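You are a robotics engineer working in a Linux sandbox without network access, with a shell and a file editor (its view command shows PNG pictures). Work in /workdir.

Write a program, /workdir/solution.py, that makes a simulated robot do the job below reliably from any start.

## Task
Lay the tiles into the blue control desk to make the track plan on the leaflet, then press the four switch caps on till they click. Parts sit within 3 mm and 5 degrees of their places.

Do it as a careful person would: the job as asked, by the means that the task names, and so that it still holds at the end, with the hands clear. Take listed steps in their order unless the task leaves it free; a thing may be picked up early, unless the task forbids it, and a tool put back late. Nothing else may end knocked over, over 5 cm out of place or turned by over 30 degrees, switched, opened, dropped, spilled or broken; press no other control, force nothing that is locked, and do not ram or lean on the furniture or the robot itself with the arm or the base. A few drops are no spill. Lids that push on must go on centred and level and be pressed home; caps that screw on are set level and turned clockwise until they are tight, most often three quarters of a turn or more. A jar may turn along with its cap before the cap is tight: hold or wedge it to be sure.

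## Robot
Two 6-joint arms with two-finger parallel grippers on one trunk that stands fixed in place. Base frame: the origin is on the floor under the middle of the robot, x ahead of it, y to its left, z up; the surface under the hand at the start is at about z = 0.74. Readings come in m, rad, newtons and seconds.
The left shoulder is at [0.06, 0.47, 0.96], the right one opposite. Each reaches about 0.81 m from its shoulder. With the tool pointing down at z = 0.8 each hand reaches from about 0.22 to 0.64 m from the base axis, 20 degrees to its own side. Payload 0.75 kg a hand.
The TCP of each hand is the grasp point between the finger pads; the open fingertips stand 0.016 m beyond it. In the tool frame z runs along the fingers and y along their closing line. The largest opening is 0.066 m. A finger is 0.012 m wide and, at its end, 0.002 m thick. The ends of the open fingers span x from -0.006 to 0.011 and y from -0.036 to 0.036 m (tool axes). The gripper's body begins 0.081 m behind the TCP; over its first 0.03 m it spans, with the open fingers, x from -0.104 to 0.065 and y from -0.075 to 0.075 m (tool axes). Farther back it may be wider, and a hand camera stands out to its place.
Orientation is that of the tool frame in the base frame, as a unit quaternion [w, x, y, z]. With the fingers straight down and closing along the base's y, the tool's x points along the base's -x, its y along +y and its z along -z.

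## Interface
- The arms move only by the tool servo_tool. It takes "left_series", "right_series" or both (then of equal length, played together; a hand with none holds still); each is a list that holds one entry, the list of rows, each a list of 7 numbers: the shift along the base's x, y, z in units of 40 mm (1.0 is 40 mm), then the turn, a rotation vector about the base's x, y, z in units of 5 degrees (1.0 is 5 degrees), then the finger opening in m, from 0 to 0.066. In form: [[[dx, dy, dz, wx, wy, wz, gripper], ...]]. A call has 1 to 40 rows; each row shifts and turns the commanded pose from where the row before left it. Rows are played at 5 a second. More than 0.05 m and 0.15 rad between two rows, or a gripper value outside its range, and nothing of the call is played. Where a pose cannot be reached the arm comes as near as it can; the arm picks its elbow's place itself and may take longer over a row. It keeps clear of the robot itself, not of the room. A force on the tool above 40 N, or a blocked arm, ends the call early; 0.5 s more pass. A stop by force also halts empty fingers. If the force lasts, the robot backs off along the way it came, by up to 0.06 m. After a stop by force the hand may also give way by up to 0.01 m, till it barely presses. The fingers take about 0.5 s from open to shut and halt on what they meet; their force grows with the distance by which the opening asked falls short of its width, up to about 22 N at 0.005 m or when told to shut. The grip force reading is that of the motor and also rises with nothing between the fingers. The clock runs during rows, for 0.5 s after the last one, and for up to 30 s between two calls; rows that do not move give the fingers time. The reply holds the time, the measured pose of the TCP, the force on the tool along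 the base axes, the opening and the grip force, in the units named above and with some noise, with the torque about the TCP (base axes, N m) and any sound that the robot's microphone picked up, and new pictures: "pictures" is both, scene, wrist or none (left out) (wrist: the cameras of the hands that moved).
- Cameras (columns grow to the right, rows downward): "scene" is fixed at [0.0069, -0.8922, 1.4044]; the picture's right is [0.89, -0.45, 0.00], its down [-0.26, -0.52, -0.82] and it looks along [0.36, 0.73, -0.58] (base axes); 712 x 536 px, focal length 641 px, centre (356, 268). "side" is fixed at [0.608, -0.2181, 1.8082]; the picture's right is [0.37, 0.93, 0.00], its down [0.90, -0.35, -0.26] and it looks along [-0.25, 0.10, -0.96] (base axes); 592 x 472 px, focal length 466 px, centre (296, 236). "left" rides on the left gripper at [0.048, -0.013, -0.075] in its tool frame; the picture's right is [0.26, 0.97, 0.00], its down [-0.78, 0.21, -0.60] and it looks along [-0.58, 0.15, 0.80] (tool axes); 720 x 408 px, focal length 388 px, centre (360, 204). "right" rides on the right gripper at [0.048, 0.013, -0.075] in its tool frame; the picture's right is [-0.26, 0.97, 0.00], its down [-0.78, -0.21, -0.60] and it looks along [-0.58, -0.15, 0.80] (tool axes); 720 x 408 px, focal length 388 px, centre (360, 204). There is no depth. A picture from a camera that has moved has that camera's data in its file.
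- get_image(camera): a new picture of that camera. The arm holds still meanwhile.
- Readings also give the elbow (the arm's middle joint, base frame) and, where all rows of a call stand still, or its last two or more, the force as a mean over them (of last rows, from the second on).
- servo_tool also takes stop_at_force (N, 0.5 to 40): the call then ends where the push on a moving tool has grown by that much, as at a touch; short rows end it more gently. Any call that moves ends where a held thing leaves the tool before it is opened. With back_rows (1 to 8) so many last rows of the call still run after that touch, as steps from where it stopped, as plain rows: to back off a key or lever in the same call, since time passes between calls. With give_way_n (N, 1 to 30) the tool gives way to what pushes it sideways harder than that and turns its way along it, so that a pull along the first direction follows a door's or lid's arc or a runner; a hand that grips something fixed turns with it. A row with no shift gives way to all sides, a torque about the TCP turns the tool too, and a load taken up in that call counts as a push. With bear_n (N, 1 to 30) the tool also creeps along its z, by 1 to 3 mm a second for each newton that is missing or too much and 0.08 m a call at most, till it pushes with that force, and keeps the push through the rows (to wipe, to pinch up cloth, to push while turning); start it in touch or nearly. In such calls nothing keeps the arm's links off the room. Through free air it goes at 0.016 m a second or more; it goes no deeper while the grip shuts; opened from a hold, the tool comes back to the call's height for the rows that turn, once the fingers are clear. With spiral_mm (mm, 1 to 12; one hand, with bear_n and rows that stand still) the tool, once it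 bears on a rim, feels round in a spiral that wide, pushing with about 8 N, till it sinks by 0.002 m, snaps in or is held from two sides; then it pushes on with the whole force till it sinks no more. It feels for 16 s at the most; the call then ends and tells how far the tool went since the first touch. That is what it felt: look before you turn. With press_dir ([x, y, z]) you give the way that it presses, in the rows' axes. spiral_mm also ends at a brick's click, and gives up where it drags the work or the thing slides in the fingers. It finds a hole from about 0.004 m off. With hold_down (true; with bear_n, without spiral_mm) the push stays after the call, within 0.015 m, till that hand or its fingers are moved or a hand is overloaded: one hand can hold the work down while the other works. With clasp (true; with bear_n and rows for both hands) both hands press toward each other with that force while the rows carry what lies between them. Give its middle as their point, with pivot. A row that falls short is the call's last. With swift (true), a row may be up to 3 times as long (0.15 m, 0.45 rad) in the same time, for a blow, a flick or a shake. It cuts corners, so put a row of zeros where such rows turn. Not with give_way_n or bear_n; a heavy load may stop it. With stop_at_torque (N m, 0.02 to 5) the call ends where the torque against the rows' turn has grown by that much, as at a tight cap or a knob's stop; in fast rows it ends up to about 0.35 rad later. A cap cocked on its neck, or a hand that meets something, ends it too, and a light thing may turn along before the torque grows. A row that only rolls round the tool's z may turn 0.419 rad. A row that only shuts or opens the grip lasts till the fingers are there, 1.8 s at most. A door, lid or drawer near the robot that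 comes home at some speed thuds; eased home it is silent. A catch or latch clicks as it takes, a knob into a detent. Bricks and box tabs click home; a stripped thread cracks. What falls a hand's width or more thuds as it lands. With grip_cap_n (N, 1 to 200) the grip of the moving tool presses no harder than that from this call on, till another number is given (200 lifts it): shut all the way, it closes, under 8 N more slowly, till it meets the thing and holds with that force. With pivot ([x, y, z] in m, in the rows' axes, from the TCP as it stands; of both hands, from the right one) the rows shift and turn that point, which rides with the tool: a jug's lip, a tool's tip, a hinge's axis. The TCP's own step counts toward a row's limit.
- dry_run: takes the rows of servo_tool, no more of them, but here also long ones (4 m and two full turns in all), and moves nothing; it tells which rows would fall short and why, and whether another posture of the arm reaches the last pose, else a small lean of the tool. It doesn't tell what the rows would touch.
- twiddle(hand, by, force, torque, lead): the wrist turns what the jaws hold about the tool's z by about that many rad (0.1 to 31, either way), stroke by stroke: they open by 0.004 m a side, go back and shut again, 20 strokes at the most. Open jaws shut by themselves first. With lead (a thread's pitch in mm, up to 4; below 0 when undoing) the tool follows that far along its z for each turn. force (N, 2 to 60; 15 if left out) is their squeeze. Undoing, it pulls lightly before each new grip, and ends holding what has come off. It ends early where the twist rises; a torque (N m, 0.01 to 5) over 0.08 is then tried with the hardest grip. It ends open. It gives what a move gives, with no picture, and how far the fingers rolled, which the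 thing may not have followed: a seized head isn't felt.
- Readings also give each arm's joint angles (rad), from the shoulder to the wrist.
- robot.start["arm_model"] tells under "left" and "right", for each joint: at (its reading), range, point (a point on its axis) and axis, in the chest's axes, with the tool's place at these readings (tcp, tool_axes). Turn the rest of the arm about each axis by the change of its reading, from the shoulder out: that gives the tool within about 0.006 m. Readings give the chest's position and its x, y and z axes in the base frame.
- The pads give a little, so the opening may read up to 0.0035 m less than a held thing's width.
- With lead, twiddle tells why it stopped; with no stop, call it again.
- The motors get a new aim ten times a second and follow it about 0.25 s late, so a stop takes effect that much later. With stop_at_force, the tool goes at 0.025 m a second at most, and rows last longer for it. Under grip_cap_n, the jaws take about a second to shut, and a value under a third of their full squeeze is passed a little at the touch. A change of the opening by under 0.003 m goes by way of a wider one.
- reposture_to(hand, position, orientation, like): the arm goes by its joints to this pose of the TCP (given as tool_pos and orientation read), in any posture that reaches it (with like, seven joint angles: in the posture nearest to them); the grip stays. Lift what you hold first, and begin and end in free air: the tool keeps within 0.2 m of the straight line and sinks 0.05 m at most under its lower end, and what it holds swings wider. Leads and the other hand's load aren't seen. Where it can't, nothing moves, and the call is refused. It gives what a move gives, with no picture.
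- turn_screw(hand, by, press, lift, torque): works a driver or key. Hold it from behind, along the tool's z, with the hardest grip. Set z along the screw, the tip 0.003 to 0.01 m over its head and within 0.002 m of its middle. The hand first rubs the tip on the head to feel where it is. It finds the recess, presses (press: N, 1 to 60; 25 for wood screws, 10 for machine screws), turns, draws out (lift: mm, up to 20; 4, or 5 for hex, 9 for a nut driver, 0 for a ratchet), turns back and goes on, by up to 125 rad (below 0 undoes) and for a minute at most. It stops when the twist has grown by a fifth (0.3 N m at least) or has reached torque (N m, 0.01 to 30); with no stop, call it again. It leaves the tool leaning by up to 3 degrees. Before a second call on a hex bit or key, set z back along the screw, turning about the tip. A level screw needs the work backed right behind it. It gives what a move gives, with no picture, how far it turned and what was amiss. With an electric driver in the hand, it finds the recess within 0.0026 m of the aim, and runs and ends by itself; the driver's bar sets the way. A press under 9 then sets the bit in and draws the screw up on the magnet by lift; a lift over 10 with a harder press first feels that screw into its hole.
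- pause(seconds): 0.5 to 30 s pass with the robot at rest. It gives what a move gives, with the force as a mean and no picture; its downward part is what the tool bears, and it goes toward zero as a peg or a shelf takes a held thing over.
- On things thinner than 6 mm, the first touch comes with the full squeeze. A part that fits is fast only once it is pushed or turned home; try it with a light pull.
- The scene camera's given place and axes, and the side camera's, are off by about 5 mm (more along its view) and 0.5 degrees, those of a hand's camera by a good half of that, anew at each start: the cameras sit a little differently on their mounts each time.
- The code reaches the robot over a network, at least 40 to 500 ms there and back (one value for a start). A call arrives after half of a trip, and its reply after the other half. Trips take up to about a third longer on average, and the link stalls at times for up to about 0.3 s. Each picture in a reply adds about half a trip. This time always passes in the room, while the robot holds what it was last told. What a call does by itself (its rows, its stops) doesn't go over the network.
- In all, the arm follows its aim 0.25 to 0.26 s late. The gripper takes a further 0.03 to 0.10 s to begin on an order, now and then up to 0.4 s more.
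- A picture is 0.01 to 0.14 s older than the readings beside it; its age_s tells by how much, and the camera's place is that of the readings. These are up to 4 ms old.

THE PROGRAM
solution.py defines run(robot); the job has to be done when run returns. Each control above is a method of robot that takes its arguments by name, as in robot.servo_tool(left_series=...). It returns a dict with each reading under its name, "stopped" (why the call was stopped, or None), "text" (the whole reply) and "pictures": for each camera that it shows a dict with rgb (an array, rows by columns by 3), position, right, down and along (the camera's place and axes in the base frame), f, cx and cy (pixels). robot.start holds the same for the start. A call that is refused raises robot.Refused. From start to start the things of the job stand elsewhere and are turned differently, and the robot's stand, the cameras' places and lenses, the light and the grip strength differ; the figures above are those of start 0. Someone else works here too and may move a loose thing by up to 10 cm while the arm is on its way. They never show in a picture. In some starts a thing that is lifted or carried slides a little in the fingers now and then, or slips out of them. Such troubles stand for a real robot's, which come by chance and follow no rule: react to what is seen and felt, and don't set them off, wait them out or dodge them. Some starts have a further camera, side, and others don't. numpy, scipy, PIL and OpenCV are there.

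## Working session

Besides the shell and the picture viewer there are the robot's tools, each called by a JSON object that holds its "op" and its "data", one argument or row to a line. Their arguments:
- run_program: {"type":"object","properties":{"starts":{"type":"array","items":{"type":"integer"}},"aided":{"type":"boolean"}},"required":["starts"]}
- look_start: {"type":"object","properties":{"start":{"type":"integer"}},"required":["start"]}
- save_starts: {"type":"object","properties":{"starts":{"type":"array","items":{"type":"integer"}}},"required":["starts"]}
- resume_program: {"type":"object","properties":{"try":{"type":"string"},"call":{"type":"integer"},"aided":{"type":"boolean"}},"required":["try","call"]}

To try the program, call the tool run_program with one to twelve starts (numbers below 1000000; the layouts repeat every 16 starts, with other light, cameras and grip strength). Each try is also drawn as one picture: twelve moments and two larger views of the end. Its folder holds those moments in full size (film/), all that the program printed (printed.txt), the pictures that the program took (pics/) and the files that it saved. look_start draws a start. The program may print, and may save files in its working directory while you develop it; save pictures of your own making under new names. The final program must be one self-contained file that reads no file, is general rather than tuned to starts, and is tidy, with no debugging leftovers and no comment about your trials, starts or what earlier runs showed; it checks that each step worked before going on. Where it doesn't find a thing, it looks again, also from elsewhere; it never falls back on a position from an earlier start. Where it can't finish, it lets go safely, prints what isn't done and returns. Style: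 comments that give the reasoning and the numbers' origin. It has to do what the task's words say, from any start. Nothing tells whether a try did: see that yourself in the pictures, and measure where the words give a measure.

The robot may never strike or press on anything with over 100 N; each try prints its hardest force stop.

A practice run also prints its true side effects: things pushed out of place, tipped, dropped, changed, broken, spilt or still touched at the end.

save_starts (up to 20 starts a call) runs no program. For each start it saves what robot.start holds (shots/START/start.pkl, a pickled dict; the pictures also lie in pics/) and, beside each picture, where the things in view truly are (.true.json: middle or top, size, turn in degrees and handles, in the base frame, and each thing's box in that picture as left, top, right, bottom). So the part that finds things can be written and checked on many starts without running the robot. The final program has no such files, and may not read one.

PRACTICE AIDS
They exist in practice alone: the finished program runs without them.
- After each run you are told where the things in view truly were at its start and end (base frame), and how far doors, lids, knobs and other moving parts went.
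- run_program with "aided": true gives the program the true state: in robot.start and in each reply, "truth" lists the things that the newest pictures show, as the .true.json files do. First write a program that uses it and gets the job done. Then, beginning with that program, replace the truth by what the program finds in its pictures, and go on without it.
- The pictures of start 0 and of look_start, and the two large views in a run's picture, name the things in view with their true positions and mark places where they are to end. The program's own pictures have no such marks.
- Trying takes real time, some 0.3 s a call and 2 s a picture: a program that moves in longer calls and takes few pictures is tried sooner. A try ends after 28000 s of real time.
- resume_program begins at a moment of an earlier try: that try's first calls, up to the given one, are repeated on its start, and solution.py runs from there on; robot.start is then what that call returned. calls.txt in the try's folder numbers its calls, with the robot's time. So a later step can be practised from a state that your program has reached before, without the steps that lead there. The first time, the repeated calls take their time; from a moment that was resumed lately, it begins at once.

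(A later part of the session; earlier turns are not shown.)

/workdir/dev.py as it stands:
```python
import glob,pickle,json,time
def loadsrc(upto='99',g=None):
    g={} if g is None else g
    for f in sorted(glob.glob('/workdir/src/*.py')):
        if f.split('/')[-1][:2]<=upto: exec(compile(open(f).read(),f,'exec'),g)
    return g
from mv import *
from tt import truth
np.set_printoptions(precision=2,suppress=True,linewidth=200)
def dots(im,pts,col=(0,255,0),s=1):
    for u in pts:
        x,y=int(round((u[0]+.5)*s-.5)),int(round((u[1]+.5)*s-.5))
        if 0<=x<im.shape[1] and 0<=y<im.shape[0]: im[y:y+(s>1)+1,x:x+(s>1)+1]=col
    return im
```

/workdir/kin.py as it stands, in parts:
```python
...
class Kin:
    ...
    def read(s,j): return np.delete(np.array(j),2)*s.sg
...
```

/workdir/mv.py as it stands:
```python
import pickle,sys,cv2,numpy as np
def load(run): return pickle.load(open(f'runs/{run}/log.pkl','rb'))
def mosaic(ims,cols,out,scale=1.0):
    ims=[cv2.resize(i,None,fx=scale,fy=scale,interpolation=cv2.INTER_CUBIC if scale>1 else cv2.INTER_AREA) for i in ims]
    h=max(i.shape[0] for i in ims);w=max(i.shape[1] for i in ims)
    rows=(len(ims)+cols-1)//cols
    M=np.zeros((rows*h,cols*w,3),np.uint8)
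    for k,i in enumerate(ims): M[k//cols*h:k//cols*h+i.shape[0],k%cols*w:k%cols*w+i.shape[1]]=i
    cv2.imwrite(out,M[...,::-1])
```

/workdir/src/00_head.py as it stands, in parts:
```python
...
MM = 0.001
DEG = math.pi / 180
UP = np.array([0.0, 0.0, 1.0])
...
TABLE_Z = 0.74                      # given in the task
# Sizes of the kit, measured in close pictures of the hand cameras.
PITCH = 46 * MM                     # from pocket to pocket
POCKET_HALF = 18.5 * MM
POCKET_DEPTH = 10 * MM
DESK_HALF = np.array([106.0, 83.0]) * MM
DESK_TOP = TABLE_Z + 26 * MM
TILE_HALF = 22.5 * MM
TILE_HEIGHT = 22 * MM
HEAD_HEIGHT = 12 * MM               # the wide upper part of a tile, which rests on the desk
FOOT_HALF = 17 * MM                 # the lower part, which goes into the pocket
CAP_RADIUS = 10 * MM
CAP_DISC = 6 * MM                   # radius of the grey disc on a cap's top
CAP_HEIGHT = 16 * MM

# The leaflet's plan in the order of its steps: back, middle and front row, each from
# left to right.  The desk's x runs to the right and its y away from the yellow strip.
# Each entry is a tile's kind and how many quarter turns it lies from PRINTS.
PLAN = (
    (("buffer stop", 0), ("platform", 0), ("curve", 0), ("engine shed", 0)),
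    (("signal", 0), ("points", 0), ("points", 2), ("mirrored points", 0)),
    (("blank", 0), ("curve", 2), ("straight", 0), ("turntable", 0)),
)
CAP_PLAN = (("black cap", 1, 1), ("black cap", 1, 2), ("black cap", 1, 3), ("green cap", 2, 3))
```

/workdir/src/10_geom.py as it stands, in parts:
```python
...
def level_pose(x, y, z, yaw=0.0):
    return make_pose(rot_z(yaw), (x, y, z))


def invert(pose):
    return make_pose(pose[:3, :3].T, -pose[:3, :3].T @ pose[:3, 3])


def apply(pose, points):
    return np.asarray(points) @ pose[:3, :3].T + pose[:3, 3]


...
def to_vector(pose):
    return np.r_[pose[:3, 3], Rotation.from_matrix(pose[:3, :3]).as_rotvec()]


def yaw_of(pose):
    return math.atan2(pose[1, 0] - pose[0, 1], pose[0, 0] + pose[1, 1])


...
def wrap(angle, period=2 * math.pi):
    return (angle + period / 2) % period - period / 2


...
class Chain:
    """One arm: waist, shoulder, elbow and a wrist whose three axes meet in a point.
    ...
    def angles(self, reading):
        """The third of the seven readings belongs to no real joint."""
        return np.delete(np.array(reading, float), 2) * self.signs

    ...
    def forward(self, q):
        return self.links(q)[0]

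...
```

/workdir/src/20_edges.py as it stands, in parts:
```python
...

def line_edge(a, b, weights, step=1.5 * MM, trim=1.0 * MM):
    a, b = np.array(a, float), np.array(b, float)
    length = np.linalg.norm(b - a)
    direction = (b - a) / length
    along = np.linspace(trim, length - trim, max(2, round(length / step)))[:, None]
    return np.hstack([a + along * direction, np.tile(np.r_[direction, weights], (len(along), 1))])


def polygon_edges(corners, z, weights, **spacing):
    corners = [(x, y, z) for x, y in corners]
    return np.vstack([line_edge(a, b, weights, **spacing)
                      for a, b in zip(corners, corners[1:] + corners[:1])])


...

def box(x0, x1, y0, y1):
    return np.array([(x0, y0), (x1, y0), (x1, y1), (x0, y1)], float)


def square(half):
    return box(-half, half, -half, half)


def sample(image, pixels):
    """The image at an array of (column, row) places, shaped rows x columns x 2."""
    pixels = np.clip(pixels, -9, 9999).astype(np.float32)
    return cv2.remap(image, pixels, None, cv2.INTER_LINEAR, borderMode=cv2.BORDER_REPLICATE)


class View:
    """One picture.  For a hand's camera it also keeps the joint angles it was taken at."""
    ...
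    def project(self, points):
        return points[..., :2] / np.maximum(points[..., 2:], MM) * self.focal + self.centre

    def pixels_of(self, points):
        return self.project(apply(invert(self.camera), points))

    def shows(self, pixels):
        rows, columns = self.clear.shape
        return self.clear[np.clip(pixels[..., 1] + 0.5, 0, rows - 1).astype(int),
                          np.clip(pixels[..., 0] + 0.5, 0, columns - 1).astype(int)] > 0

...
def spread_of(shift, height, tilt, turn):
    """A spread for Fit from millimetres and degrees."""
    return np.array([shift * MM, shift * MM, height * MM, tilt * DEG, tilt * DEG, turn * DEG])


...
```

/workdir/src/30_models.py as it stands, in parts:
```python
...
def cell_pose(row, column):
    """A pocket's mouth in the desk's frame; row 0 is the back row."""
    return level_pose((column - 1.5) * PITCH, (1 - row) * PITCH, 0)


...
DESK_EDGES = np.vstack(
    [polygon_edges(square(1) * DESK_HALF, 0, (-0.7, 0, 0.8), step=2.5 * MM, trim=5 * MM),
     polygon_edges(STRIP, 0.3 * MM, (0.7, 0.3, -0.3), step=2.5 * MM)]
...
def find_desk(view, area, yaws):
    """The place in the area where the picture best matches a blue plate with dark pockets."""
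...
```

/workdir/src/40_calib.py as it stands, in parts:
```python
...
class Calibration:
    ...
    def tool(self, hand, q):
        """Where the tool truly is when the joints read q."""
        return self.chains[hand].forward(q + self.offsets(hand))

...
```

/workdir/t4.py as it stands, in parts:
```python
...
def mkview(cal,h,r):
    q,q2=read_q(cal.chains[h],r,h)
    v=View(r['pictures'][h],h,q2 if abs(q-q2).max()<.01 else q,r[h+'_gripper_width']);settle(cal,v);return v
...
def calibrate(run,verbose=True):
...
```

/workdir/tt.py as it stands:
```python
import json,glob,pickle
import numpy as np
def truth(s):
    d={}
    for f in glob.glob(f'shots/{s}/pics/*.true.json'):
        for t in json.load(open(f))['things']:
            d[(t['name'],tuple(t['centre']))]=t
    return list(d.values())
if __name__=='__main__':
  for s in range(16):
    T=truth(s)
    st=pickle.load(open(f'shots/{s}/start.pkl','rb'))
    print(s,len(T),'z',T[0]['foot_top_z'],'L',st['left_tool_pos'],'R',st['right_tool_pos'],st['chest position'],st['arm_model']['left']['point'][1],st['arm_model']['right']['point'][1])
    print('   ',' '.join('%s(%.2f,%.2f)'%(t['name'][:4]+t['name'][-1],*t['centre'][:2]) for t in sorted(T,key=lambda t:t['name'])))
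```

View /workdir/v/a.png

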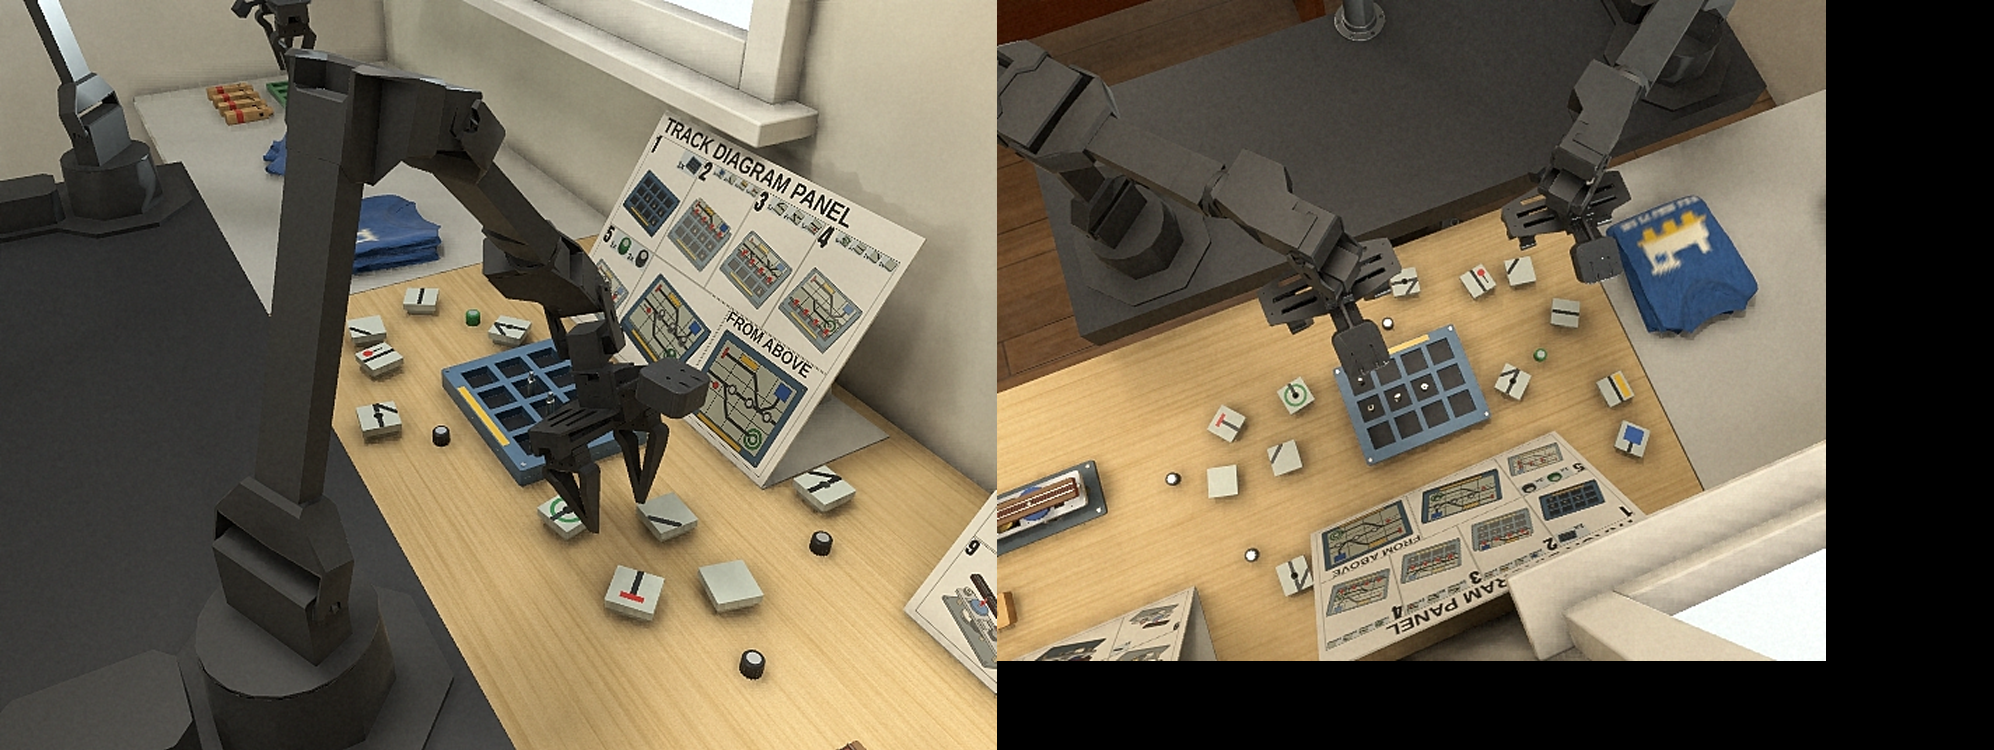

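```bash
cd /workdir && cat > t6.py <<'E'
from dev import *
loadsrc('40',globals())
from scipy.optimize import least_squares
st=pickle.load(open('shots/0/start.pkl','rb'))
V={c:View(st['pictures'][c]) for c in ('scene','side')}
OUT=polygon_edges(square(TILE_HALF),0,(0,.4,.6),step=.004)
def moved(E,W): return np.c_[apply(W,E[:,:3]),E[:,3:6]@W[:3,:3].T,E[:,6:]]
E=np.vstack([moved(OUT,level_pose(*t['centre'][:2],.762,t['yaw']*DEG)) for t in truth(0) if 'tile' in t['name']])
for c,v in V.items():
    E2=moved(E,invert(v.camera));f=Fit(v,E2,np.eye(4),spread_of(5,8,.5,.5),(8,6,4,2,2));print(f.quality,to_vector(f.pose)*1000);v.camera=v.camera@invert(f.pose)
    D=find_desk(v,(0.1,0.8,-0.55,0.45),[-90*DEG]);f=Fit(v,DESK_EDGES,invert(v.camera)@D,spread_of(10,5,.5,5),(3,2,2));D=v.camera@f.pose;print(D[:3,3]*1000,yaw_of(D)/DEG)
D=level_pose(*D[:2,3],.74,-90*DEG)
def ray(c,u):
    v=V[c];u=(np.array(u)-[997*(c=='side'),0])/1.4-.5;d=v.camera[:3,:3]@np.r_[(u-v.centre)/v.focal,1];return v.camera[:3,3],d/np.linalg.norm(d)
def tri(a,b):
    (p,d),(q,e)=ray('scene',a),ray('side',b);t=np.linalg.lstsq(np.c_[d,-e],q-p,rcond=None)[0];return (p+d*t[0]+q+e*t[1])/2
def on(c,u,z=.74,ax=2):
    p,d=ray(c,u);return p+d*(z-p[ax])/d[ax]
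def sh(n,p): print(n,p*1000,'desk',apply(invert(D),p)*1000)
sh('BR',tri((763,487),(1314,526)));sh('BL',on('side',(1556,433)));y=tri((763,487),(1314,526))[1]
sh('TR',on('scene',(924,238),y,1));sh('TL',on('scene',(668,113),on('side',(1556,433))[1],1))
sh('sill',tri((760,123),(1511,574)));sh('sill low',on('scene',(757,148),tri((760,123),(1511,574))[1],1));sh('base back',on('scene',(889,437)));sh('easel2',tri((905,610),(1196,587)));sh('wall',on('scene',(990,495)))
for z in (.8,.82,.833): sh('platform',on('side',(1083,308),z));sh('platform',on('side',(1500,165),z));sh('pl scene',on('scene',(180,163),z));sh('pl scene',on('scene',(510,745),z))
sh('model',on('side',(1098,461),.75));sh('model',on('side',(1106,514),.75));sh('shirt',on('side',(1612,225),.77));sh('shirt',on('side',(1650,335),.77));sh('shirt',tri((440,228),(1650,332)))
ch=Chain(st,'right');T=ch.forward(ch.angles(st['right_joint angles']))
# hand outline check
HAND=[((-140,-28,-140),(-75,28,-100)),((-35,-78,-112),(35,78,-72)),((-35,-30,-230),(35,30,-112)),((35,-10,-105),(70,36,-65))]
ims=[]
L=load('002_start0');d={e['tag']:e for e in L}
from t4 import calibrate
cal,_=calibrate('002_start0',0)
for c,r in (('scene',st),('side',st),('scene',d['low']['r']),('scene',d['desk']['r'])):
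    T=cal.tool('right',ch.angles(r['right_joint angles']));im=cv2.resize(r['pictures'][c]['rgb'],None,fx=3,fy=3,interpolation=cv2.INTER_CUBIC)
    im=(255*(im/255)**.6).astype(np.uint8)
    for a,b in HAND:
        P=np.array(list(itertools.product(*zip(a,b))))*MM;u=(V[c].pixels_of(apply(T,P))+.5)*3
        for i in range(8):
            for j in (1,2,4):
                cv2.line(im,tuple(u[i].astype(int)),tuple(u[i^j].astype(int)),(0,255,0),1)
    x,y=((V[c].pixels_of(apply(T,[-.03,0,-.1]))+.5)*3).astype(int);y=max(y,330)
    ims.append(im[y-330:y+330,x-350:x+350])
mosaic(ims,2,'v/a.png')
E
python3 t6.py
```

```text
0.9053030303030303 [-0.69 -1.46 -0.55  0.66 -2.95 -5.51]
[ 434.69 -155.49  766.68] -90.02038031827787
0.9318181818181818 [ 3.23  3.75 -2.35  0.51  1.65  0.13]
[ 435.21 -155.39  767.35] -90.0190172182494
BR [ 576.7  -377.29  746.52] desk [221.9  141.49   6.52]
BL [578.69  40.75 740.  ] desk [-196.14  143.48    0.  ]
TR [ 729.87 -377.29 1006.32] desk [221.9  294.66 266.32]
TL [ 728.26   40.75 1001.12] desk [-196.14  293.05  261.12]
sill [ 708.81 -146.98 1050.77] desk [ -8.41 273.6  310.77]
sill low [ 714.74 -146.98 1020.44] desk [ -8.41 279.53 280.44]
base back [ 775.02 -376.51  740.  ] desk [221.12 339.81   0.  ]
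easel2 [ 590.05 -570.04  743.66] desk [414.65 154.84   3.66]
wall [ 796.16 -497.16  740.  ] desk [341.77 360.95   0.  ]
platform [ 117.18 -600.49  800.  ] desk [ 445.1  -318.03   60.  ]
platform [128.68 129.22 800.  ] desk [-284.61 -306.53   60.  ]
pl scene [183.54 688.   800.  ] desk [-843.39 -251.67   60.  ]
pl scene [ 185.01 -557.14  800.  ] desk [ 401.75 -250.2    60.  ]
platform [ 126.83 -592.93  820.  ] desk [ 437.54 -308.38   80.  ]
platform [138.1  122.29 820.  ] desk [-277.68 -297.12   80.  ]
pl scene [177.7  635.56 820.  ] desk [-790.95 -257.51   80.  ]
pl scene [ 179.11 -568.28  820.  ] desk [ 412.89 -256.1    80.  ]
platform [ 133.1  -588.01  833.  ] desk [ 432.62 -302.11   93.  ]
platform [144.22 117.79 833.  ] desk [-273.18 -290.99   93.  ]
pl scene [173.9  601.47 833.  ] desk [-756.86 -261.31   93.  ]
pl scene [ 175.28 -575.52  833.  ] desk [ 420.13 -259.93   93.  ]
model [ 351.63 -659.22  750.  ] desk [503.83 -83.58  10.  ]
model [ 435.64 -667.83  750.  ] desk [512.44   0.43  10.  ]
shirt [290.99 273.01 770.  ] desk [-428.4  -144.22   30.  ]
shirt [490.48 244.48 770.  ] desk [-399.87   55.27   30.  ]
shirt [484.89 235.63 802.96] desk [-391.02   49.68   62.96]
```

View /workdir/v/a.png

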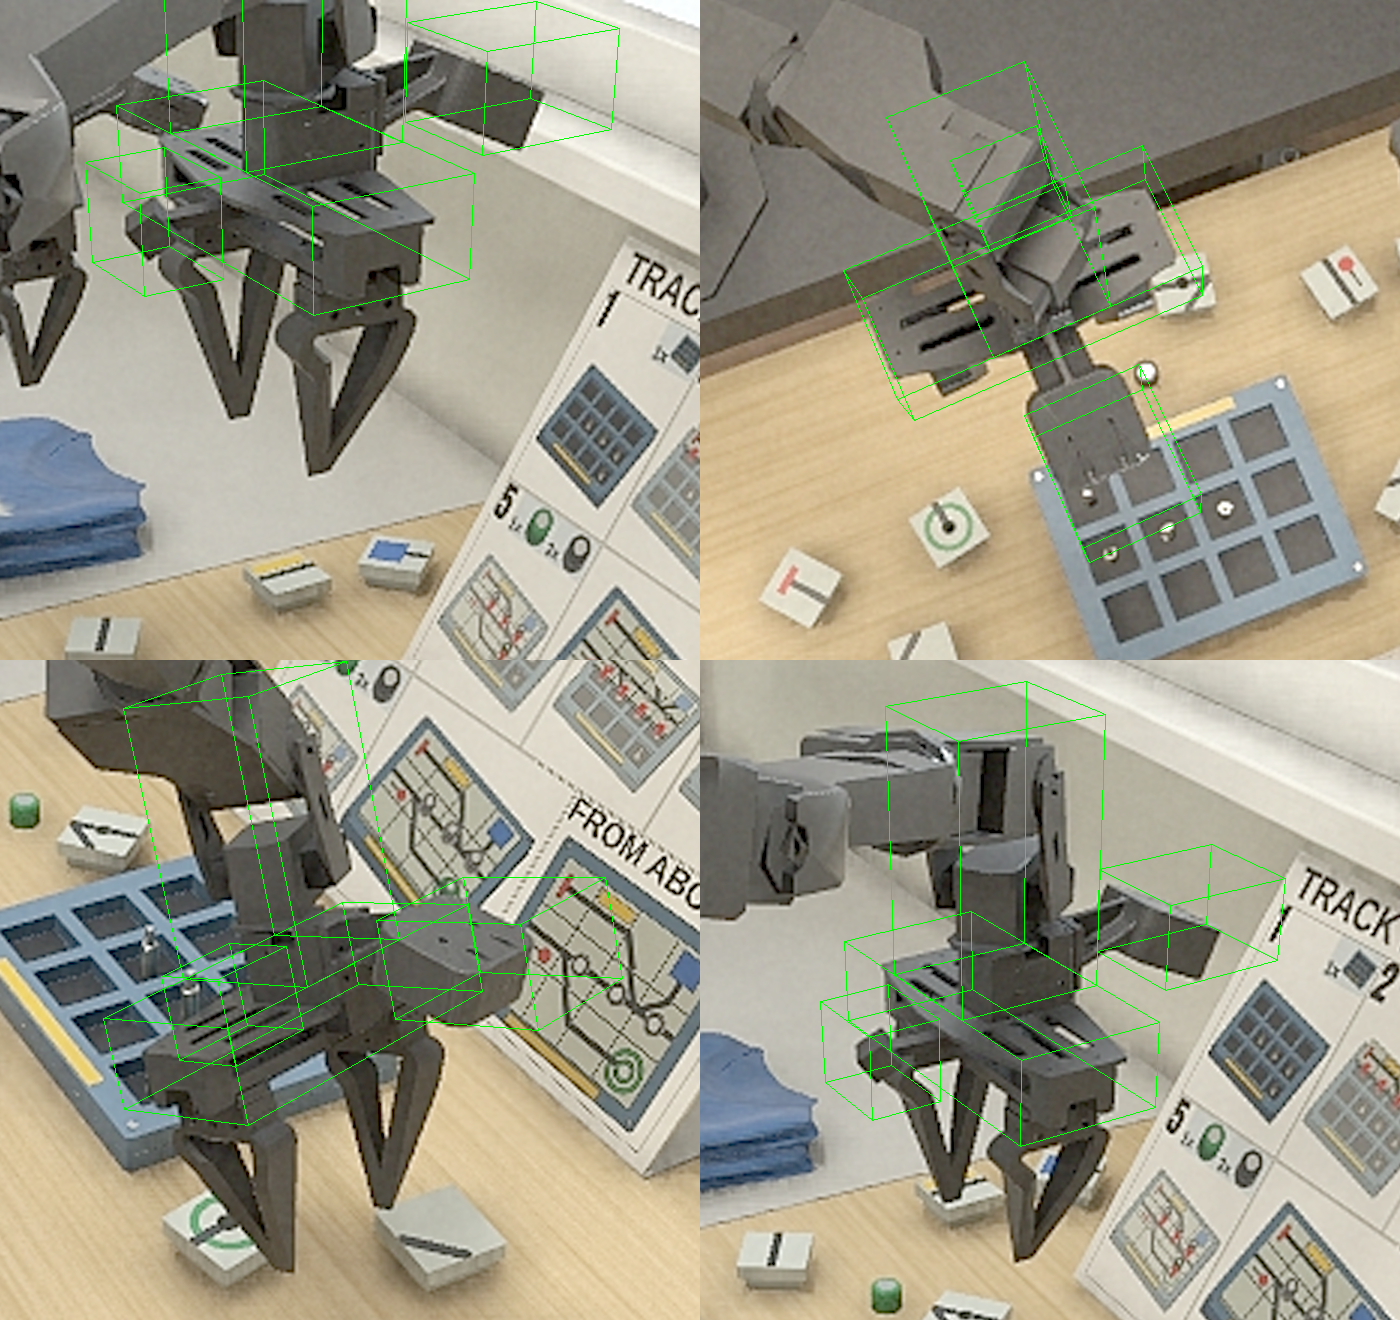

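```bash
cd /workdir
python3 -c "
from dev import *
L=load('003_start0');d={e['tag']:e for e in L}
mosaic([d['side%d'%i]['r']['pictures']['right']['rgb'] for i in range(1,7)],2,'v/a.png',1.3)
"
```

```text
(no output)
```

View /workdir/v/a.png

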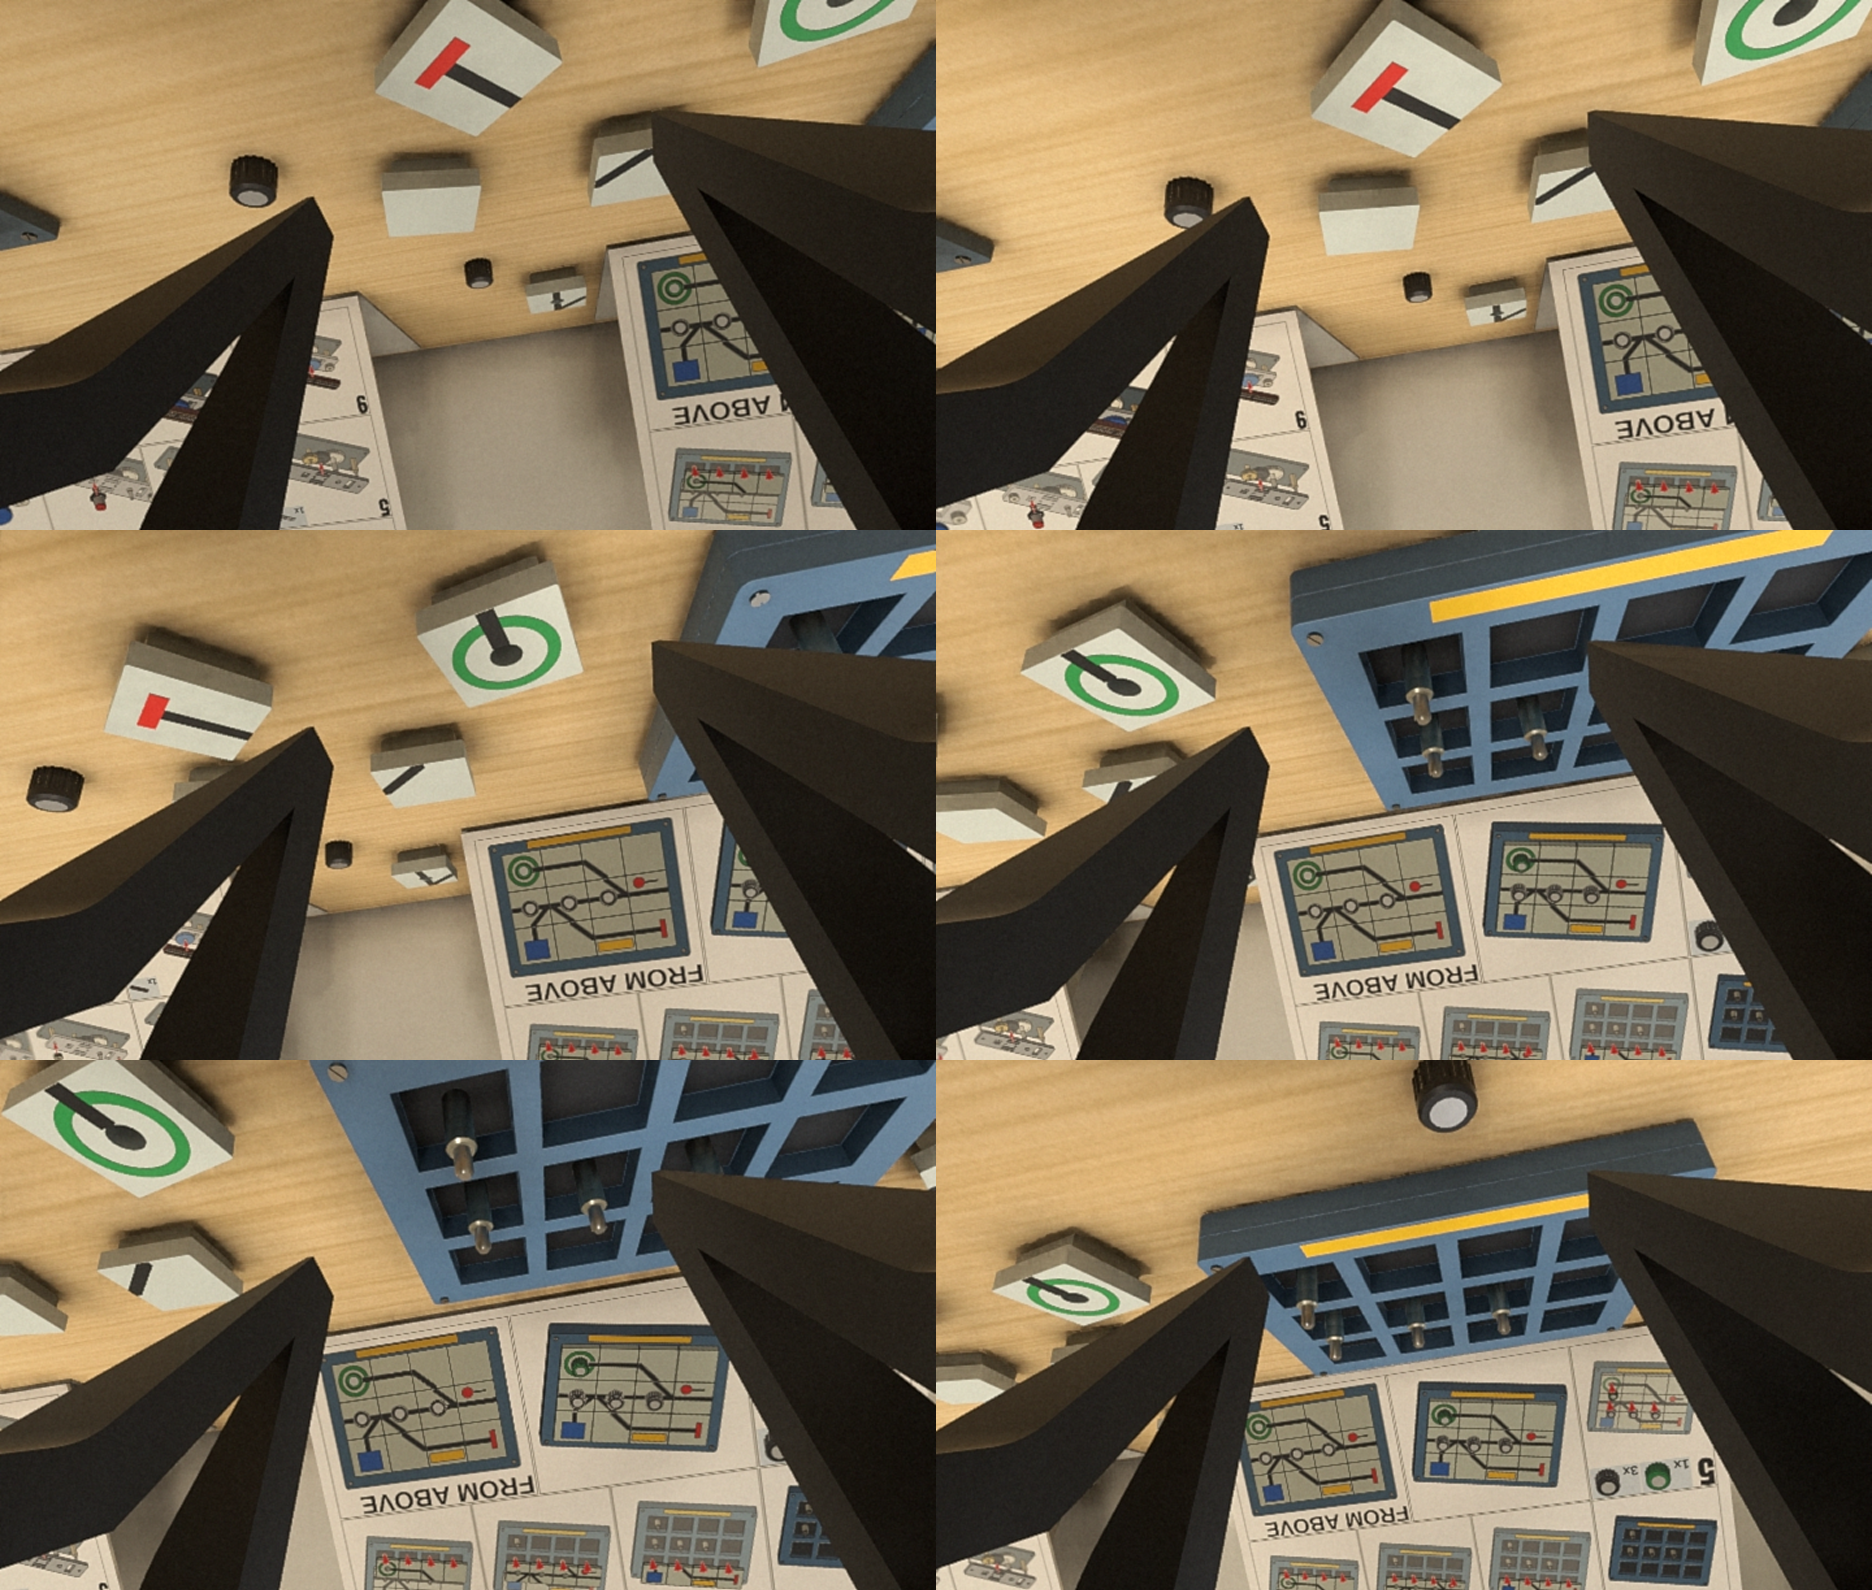

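```bash
cd /workdir && cat > t7.py <<'E'
from t4 import *
cal,P=calibrate('003_start0',0)
print(cal.values*1000)
d={e['tag']:e for h,e in P if h=='right'}
res=[]
for t,e in d.items():
    v=mkview(cal,'right',e['r']);f=Fit(v,DESK_EDGES,invert(v.camera)@cal.desk,spread_of(2,2,1,1))
    if f.count>200: res.append(to_vector(invert(cal.desk)@v.camera@f.pose)*1000)
print(len(res),np.std(res,0))
OUT=polygon_edges(square(TILE_HALF),0,(0,.4,.6))
def vert(e,v,pose,o,ax,z0,z1,half):
    x,z=np.meshgrid(np.arange(-half,half,.1),np.arange(z1,z0,-.1))
    pts=np.array(o)+x[...,None]*MM*np.array(ax)+z[...,None]*MM*UP
    im=sample(e['r']['pictures']['right']['rgb'].astype(np.float32),v.project(apply(pose,pts)))
    im=(255*(im/255)**.6).astype(np.uint8)
    im[(abs(wrap(z,5))<.05)&(abs(wrap(x,5))<.5)|(abs(wrap(x,5))<.05)&(abs(wrap(z,5))<.5)]=(255,0,255);im[abs(z)<.05]=(255,0,0);im[abs(x)<.05]=(255,0,0)
    return im
ims=[]
for t,cell in (('side4',(2,3)),('side5',(2,3)),('side6',(1,1))):
    e=d[t];v=mkview(cal,'right',e['r']);f=Fit(v,DESK_EDGES,invert(v.camera)@cal.desk,spread_of(1,1,.3,.3))
    c=cell_pose(*cell)[:3,3];eye=invert(f.pose)[:3,3]-c;ax=np.cross(UP,eye);ax/=np.linalg.norm(ax);print(t,'elev',np.degrees(np.arctan2(eye[2]-.015,np.hypot(*eye[:2]))))
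    ims.append(vert(e,v,f.pose,c,ax,-20,30,25))
e=d['side5'];v=mkview(cal,'right',e['r']);f=Fit(v,DESK_EDGES,invert(v.camera)@cal.desk,spread_of(1,1,.3,.3))
ims.append(vert(e,v,f.pose,cell_pose(2,2)[:3,3]+[0,.0185,0],(1,0,0),-20,30,25))
T={t['name']:t for t in truth(0)}
for t,n in (('side3','turntable tile'),):
    e=d[t];v=mkview(cal,'right',e['r']);W=level_pose(*T[n]['centre'][:2],.762,T[n]['yaw']*DEG)
    f=Fit(v,OUT,invert(v.camera)@W,spread_of(3,.5,.2,3));print(f.quality,invert(f.pose)[:3,3]*1000)
    ims.append(vert(e,v,f.pose,(-.0225,0,0),(0,-1,0),-30,20,25));ims.append(vert(e,v,f.pose,(-.018,0,0),(0,-1,0),-30,20,25))
mosaic(ims,3,'v/a.png')
E
python3 t7.py
```

```text
[    0.       0.       0.       0.       0.       0.       0.       0.       0.       0.       0.       0.       7.91    -0.05     0.09   -13.72   -11.49   -51.26    -1.5     -1.25     1.4     -5.53
    -6.97    -0.39   435.73  -154.3    766.37 -1565.69]
69 [0.21 0.23 0.18 1.18 1.13 0.84]
side4 elev 33.30373149606584
side5 elev 41.61589098413134
side6 elev 22.20611932269152
0.9666666666666667 [-134.81   26.07  110.88]
```

View /workdir/v/a.png

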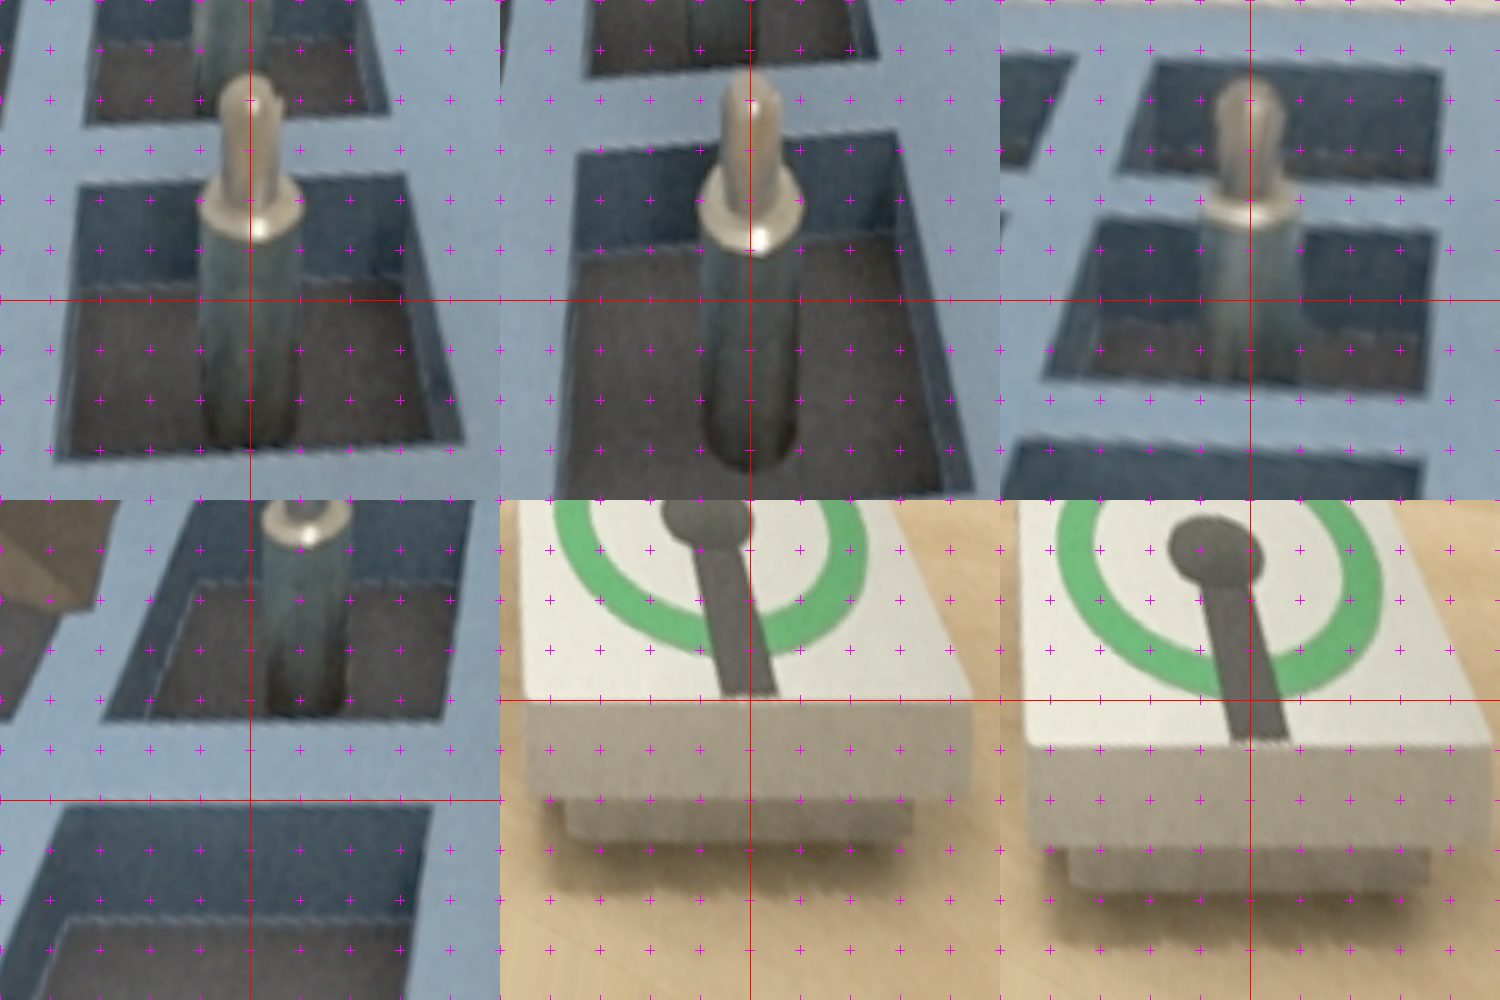

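```bash
cd /workdir
python3 - <<'E'
import re
p='/workdir/src/00_head.py';s=open(p).read()
a=s.index('PITCH = ');
s=s[:a]+'''PITCH = 46 * MM                     # from pocket to pocket
POCKET_HALF = 18.5 * MM             # a tile's foot has 0.5 mm of play and a 3 mm chamfer
DESK_HALF = np.array([106.0, 83.0]) * MM
DESK_TOP = TABLE_Z + 26 * MM
PIN_HEIGHT = 22 * MM                # of the switches' pins over the desk
TILE_HALF = 22.5 * MM
TILE_HEIGHT = 22 * MM
HEAD_HEIGHT = 10 * MM               # the wide upper part of a tile, which stays over the desk
CAP_RADIUS = 10 * MM
CAP_DISC = 6 * MM                   # radius of the grey disc on a cap's top
CAP_HEIGHT = 16 * MM

# The leaflet's plan in the order of its steps: back, middle and front row, each from
# left to right.  The desk's x runs to the right and its y away from the yellow strip.
# Each entry is a tile's kind and how many quarter turns it lies from PRINTS.
PLAN = (
    (("buffer stop", 2), ("platform", 0), ("curve", 1), ("engine shed", 1)),
    (("signal", 0), ("points", 0), ("points", 2), ("mirrored points", 0)),
    (("blank", 0), ("curve", 3), ("straight", 0), ("turntable", 0)),
)
CAP_PLAN = (("black cap", 1, 1), ("black cap", 1, 2), ("black cap", 1, 3), ("green cap", 2, 3))
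'''
open(p,'w').write(s)
p='/workdir/src/20_edges.py';s=open(p).read()
a=s.index('def line_edge');b=s.index('def box(')
s=s[:a]+'''def line_edge(a, b, weights, step=1.5 * MM):
    a, b = np.array(a, float), np.array(b, float)
    length = np.linalg.norm(b - a)
    count = max(1, round(length / step))
    shares = np.arange(1, count + 1)[:, None] / (count + 1)
    return np.hstack([a + shares * (b - a), np.tile(np.r_[(b - a) / length, weights], (count, 1))])


def polygon_edges(corners, z, weights, step=1.5 * MM):
    corners = [(x, y, z) for x, y in corners]
    return np.vstack([line_edge(a, b, weights, step) for a, b in zip(corners, corners[1:] + corners[:1])])


def disc(radius, centre=(0, 0)):
    angles = np.arange(0, 360, 10) * DEG
    return np.c_[np.cos(angles), np.sin(angles)] * radius + centre


'''+s[b:]
open(p,'w').write(s)
p='/workdir/src/30_models.py';s=open(p).read()
s=s.replace(', trim=5 * MM','')
open(p,'w').write(s)
E
cat > t8.py <<'E'
from t4 import *
ims=[]
for run in ['003_start0']+[f'004_start{s}' for s in (3,6,8,10,12,15)]:
    cal,P=calibrate(run,0);T=truth(int(run.split('start')[1]));n=0
    for h,e in P[:14]:
        v=mkview(cal,h,e['r'])
        for t in T:
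            if 'cap' not in t['name']: continue
            c=np.array([*t['centre'][:2],.748]);u=v.pixels_of(c)
            if not v.shows(u): continue
            d=c-v.camera[:3,3];d/=np.linalg.norm(d);a=np.cross(d,UP);a/=np.linalg.norm(a);b=np.cross(d,a)
            x,y=np.meshgrid(*[np.arange(-20,20,.25)*MM]*2)
            ims.append(sample(e['r']['pictures'][h]['rgb'],v.pixels_of(c+x[...,None]*a+y[...,None]*b)))
mosaic(ims,11,'v/a.png')
E
python3 t8.py
```

```text
(no output)
```

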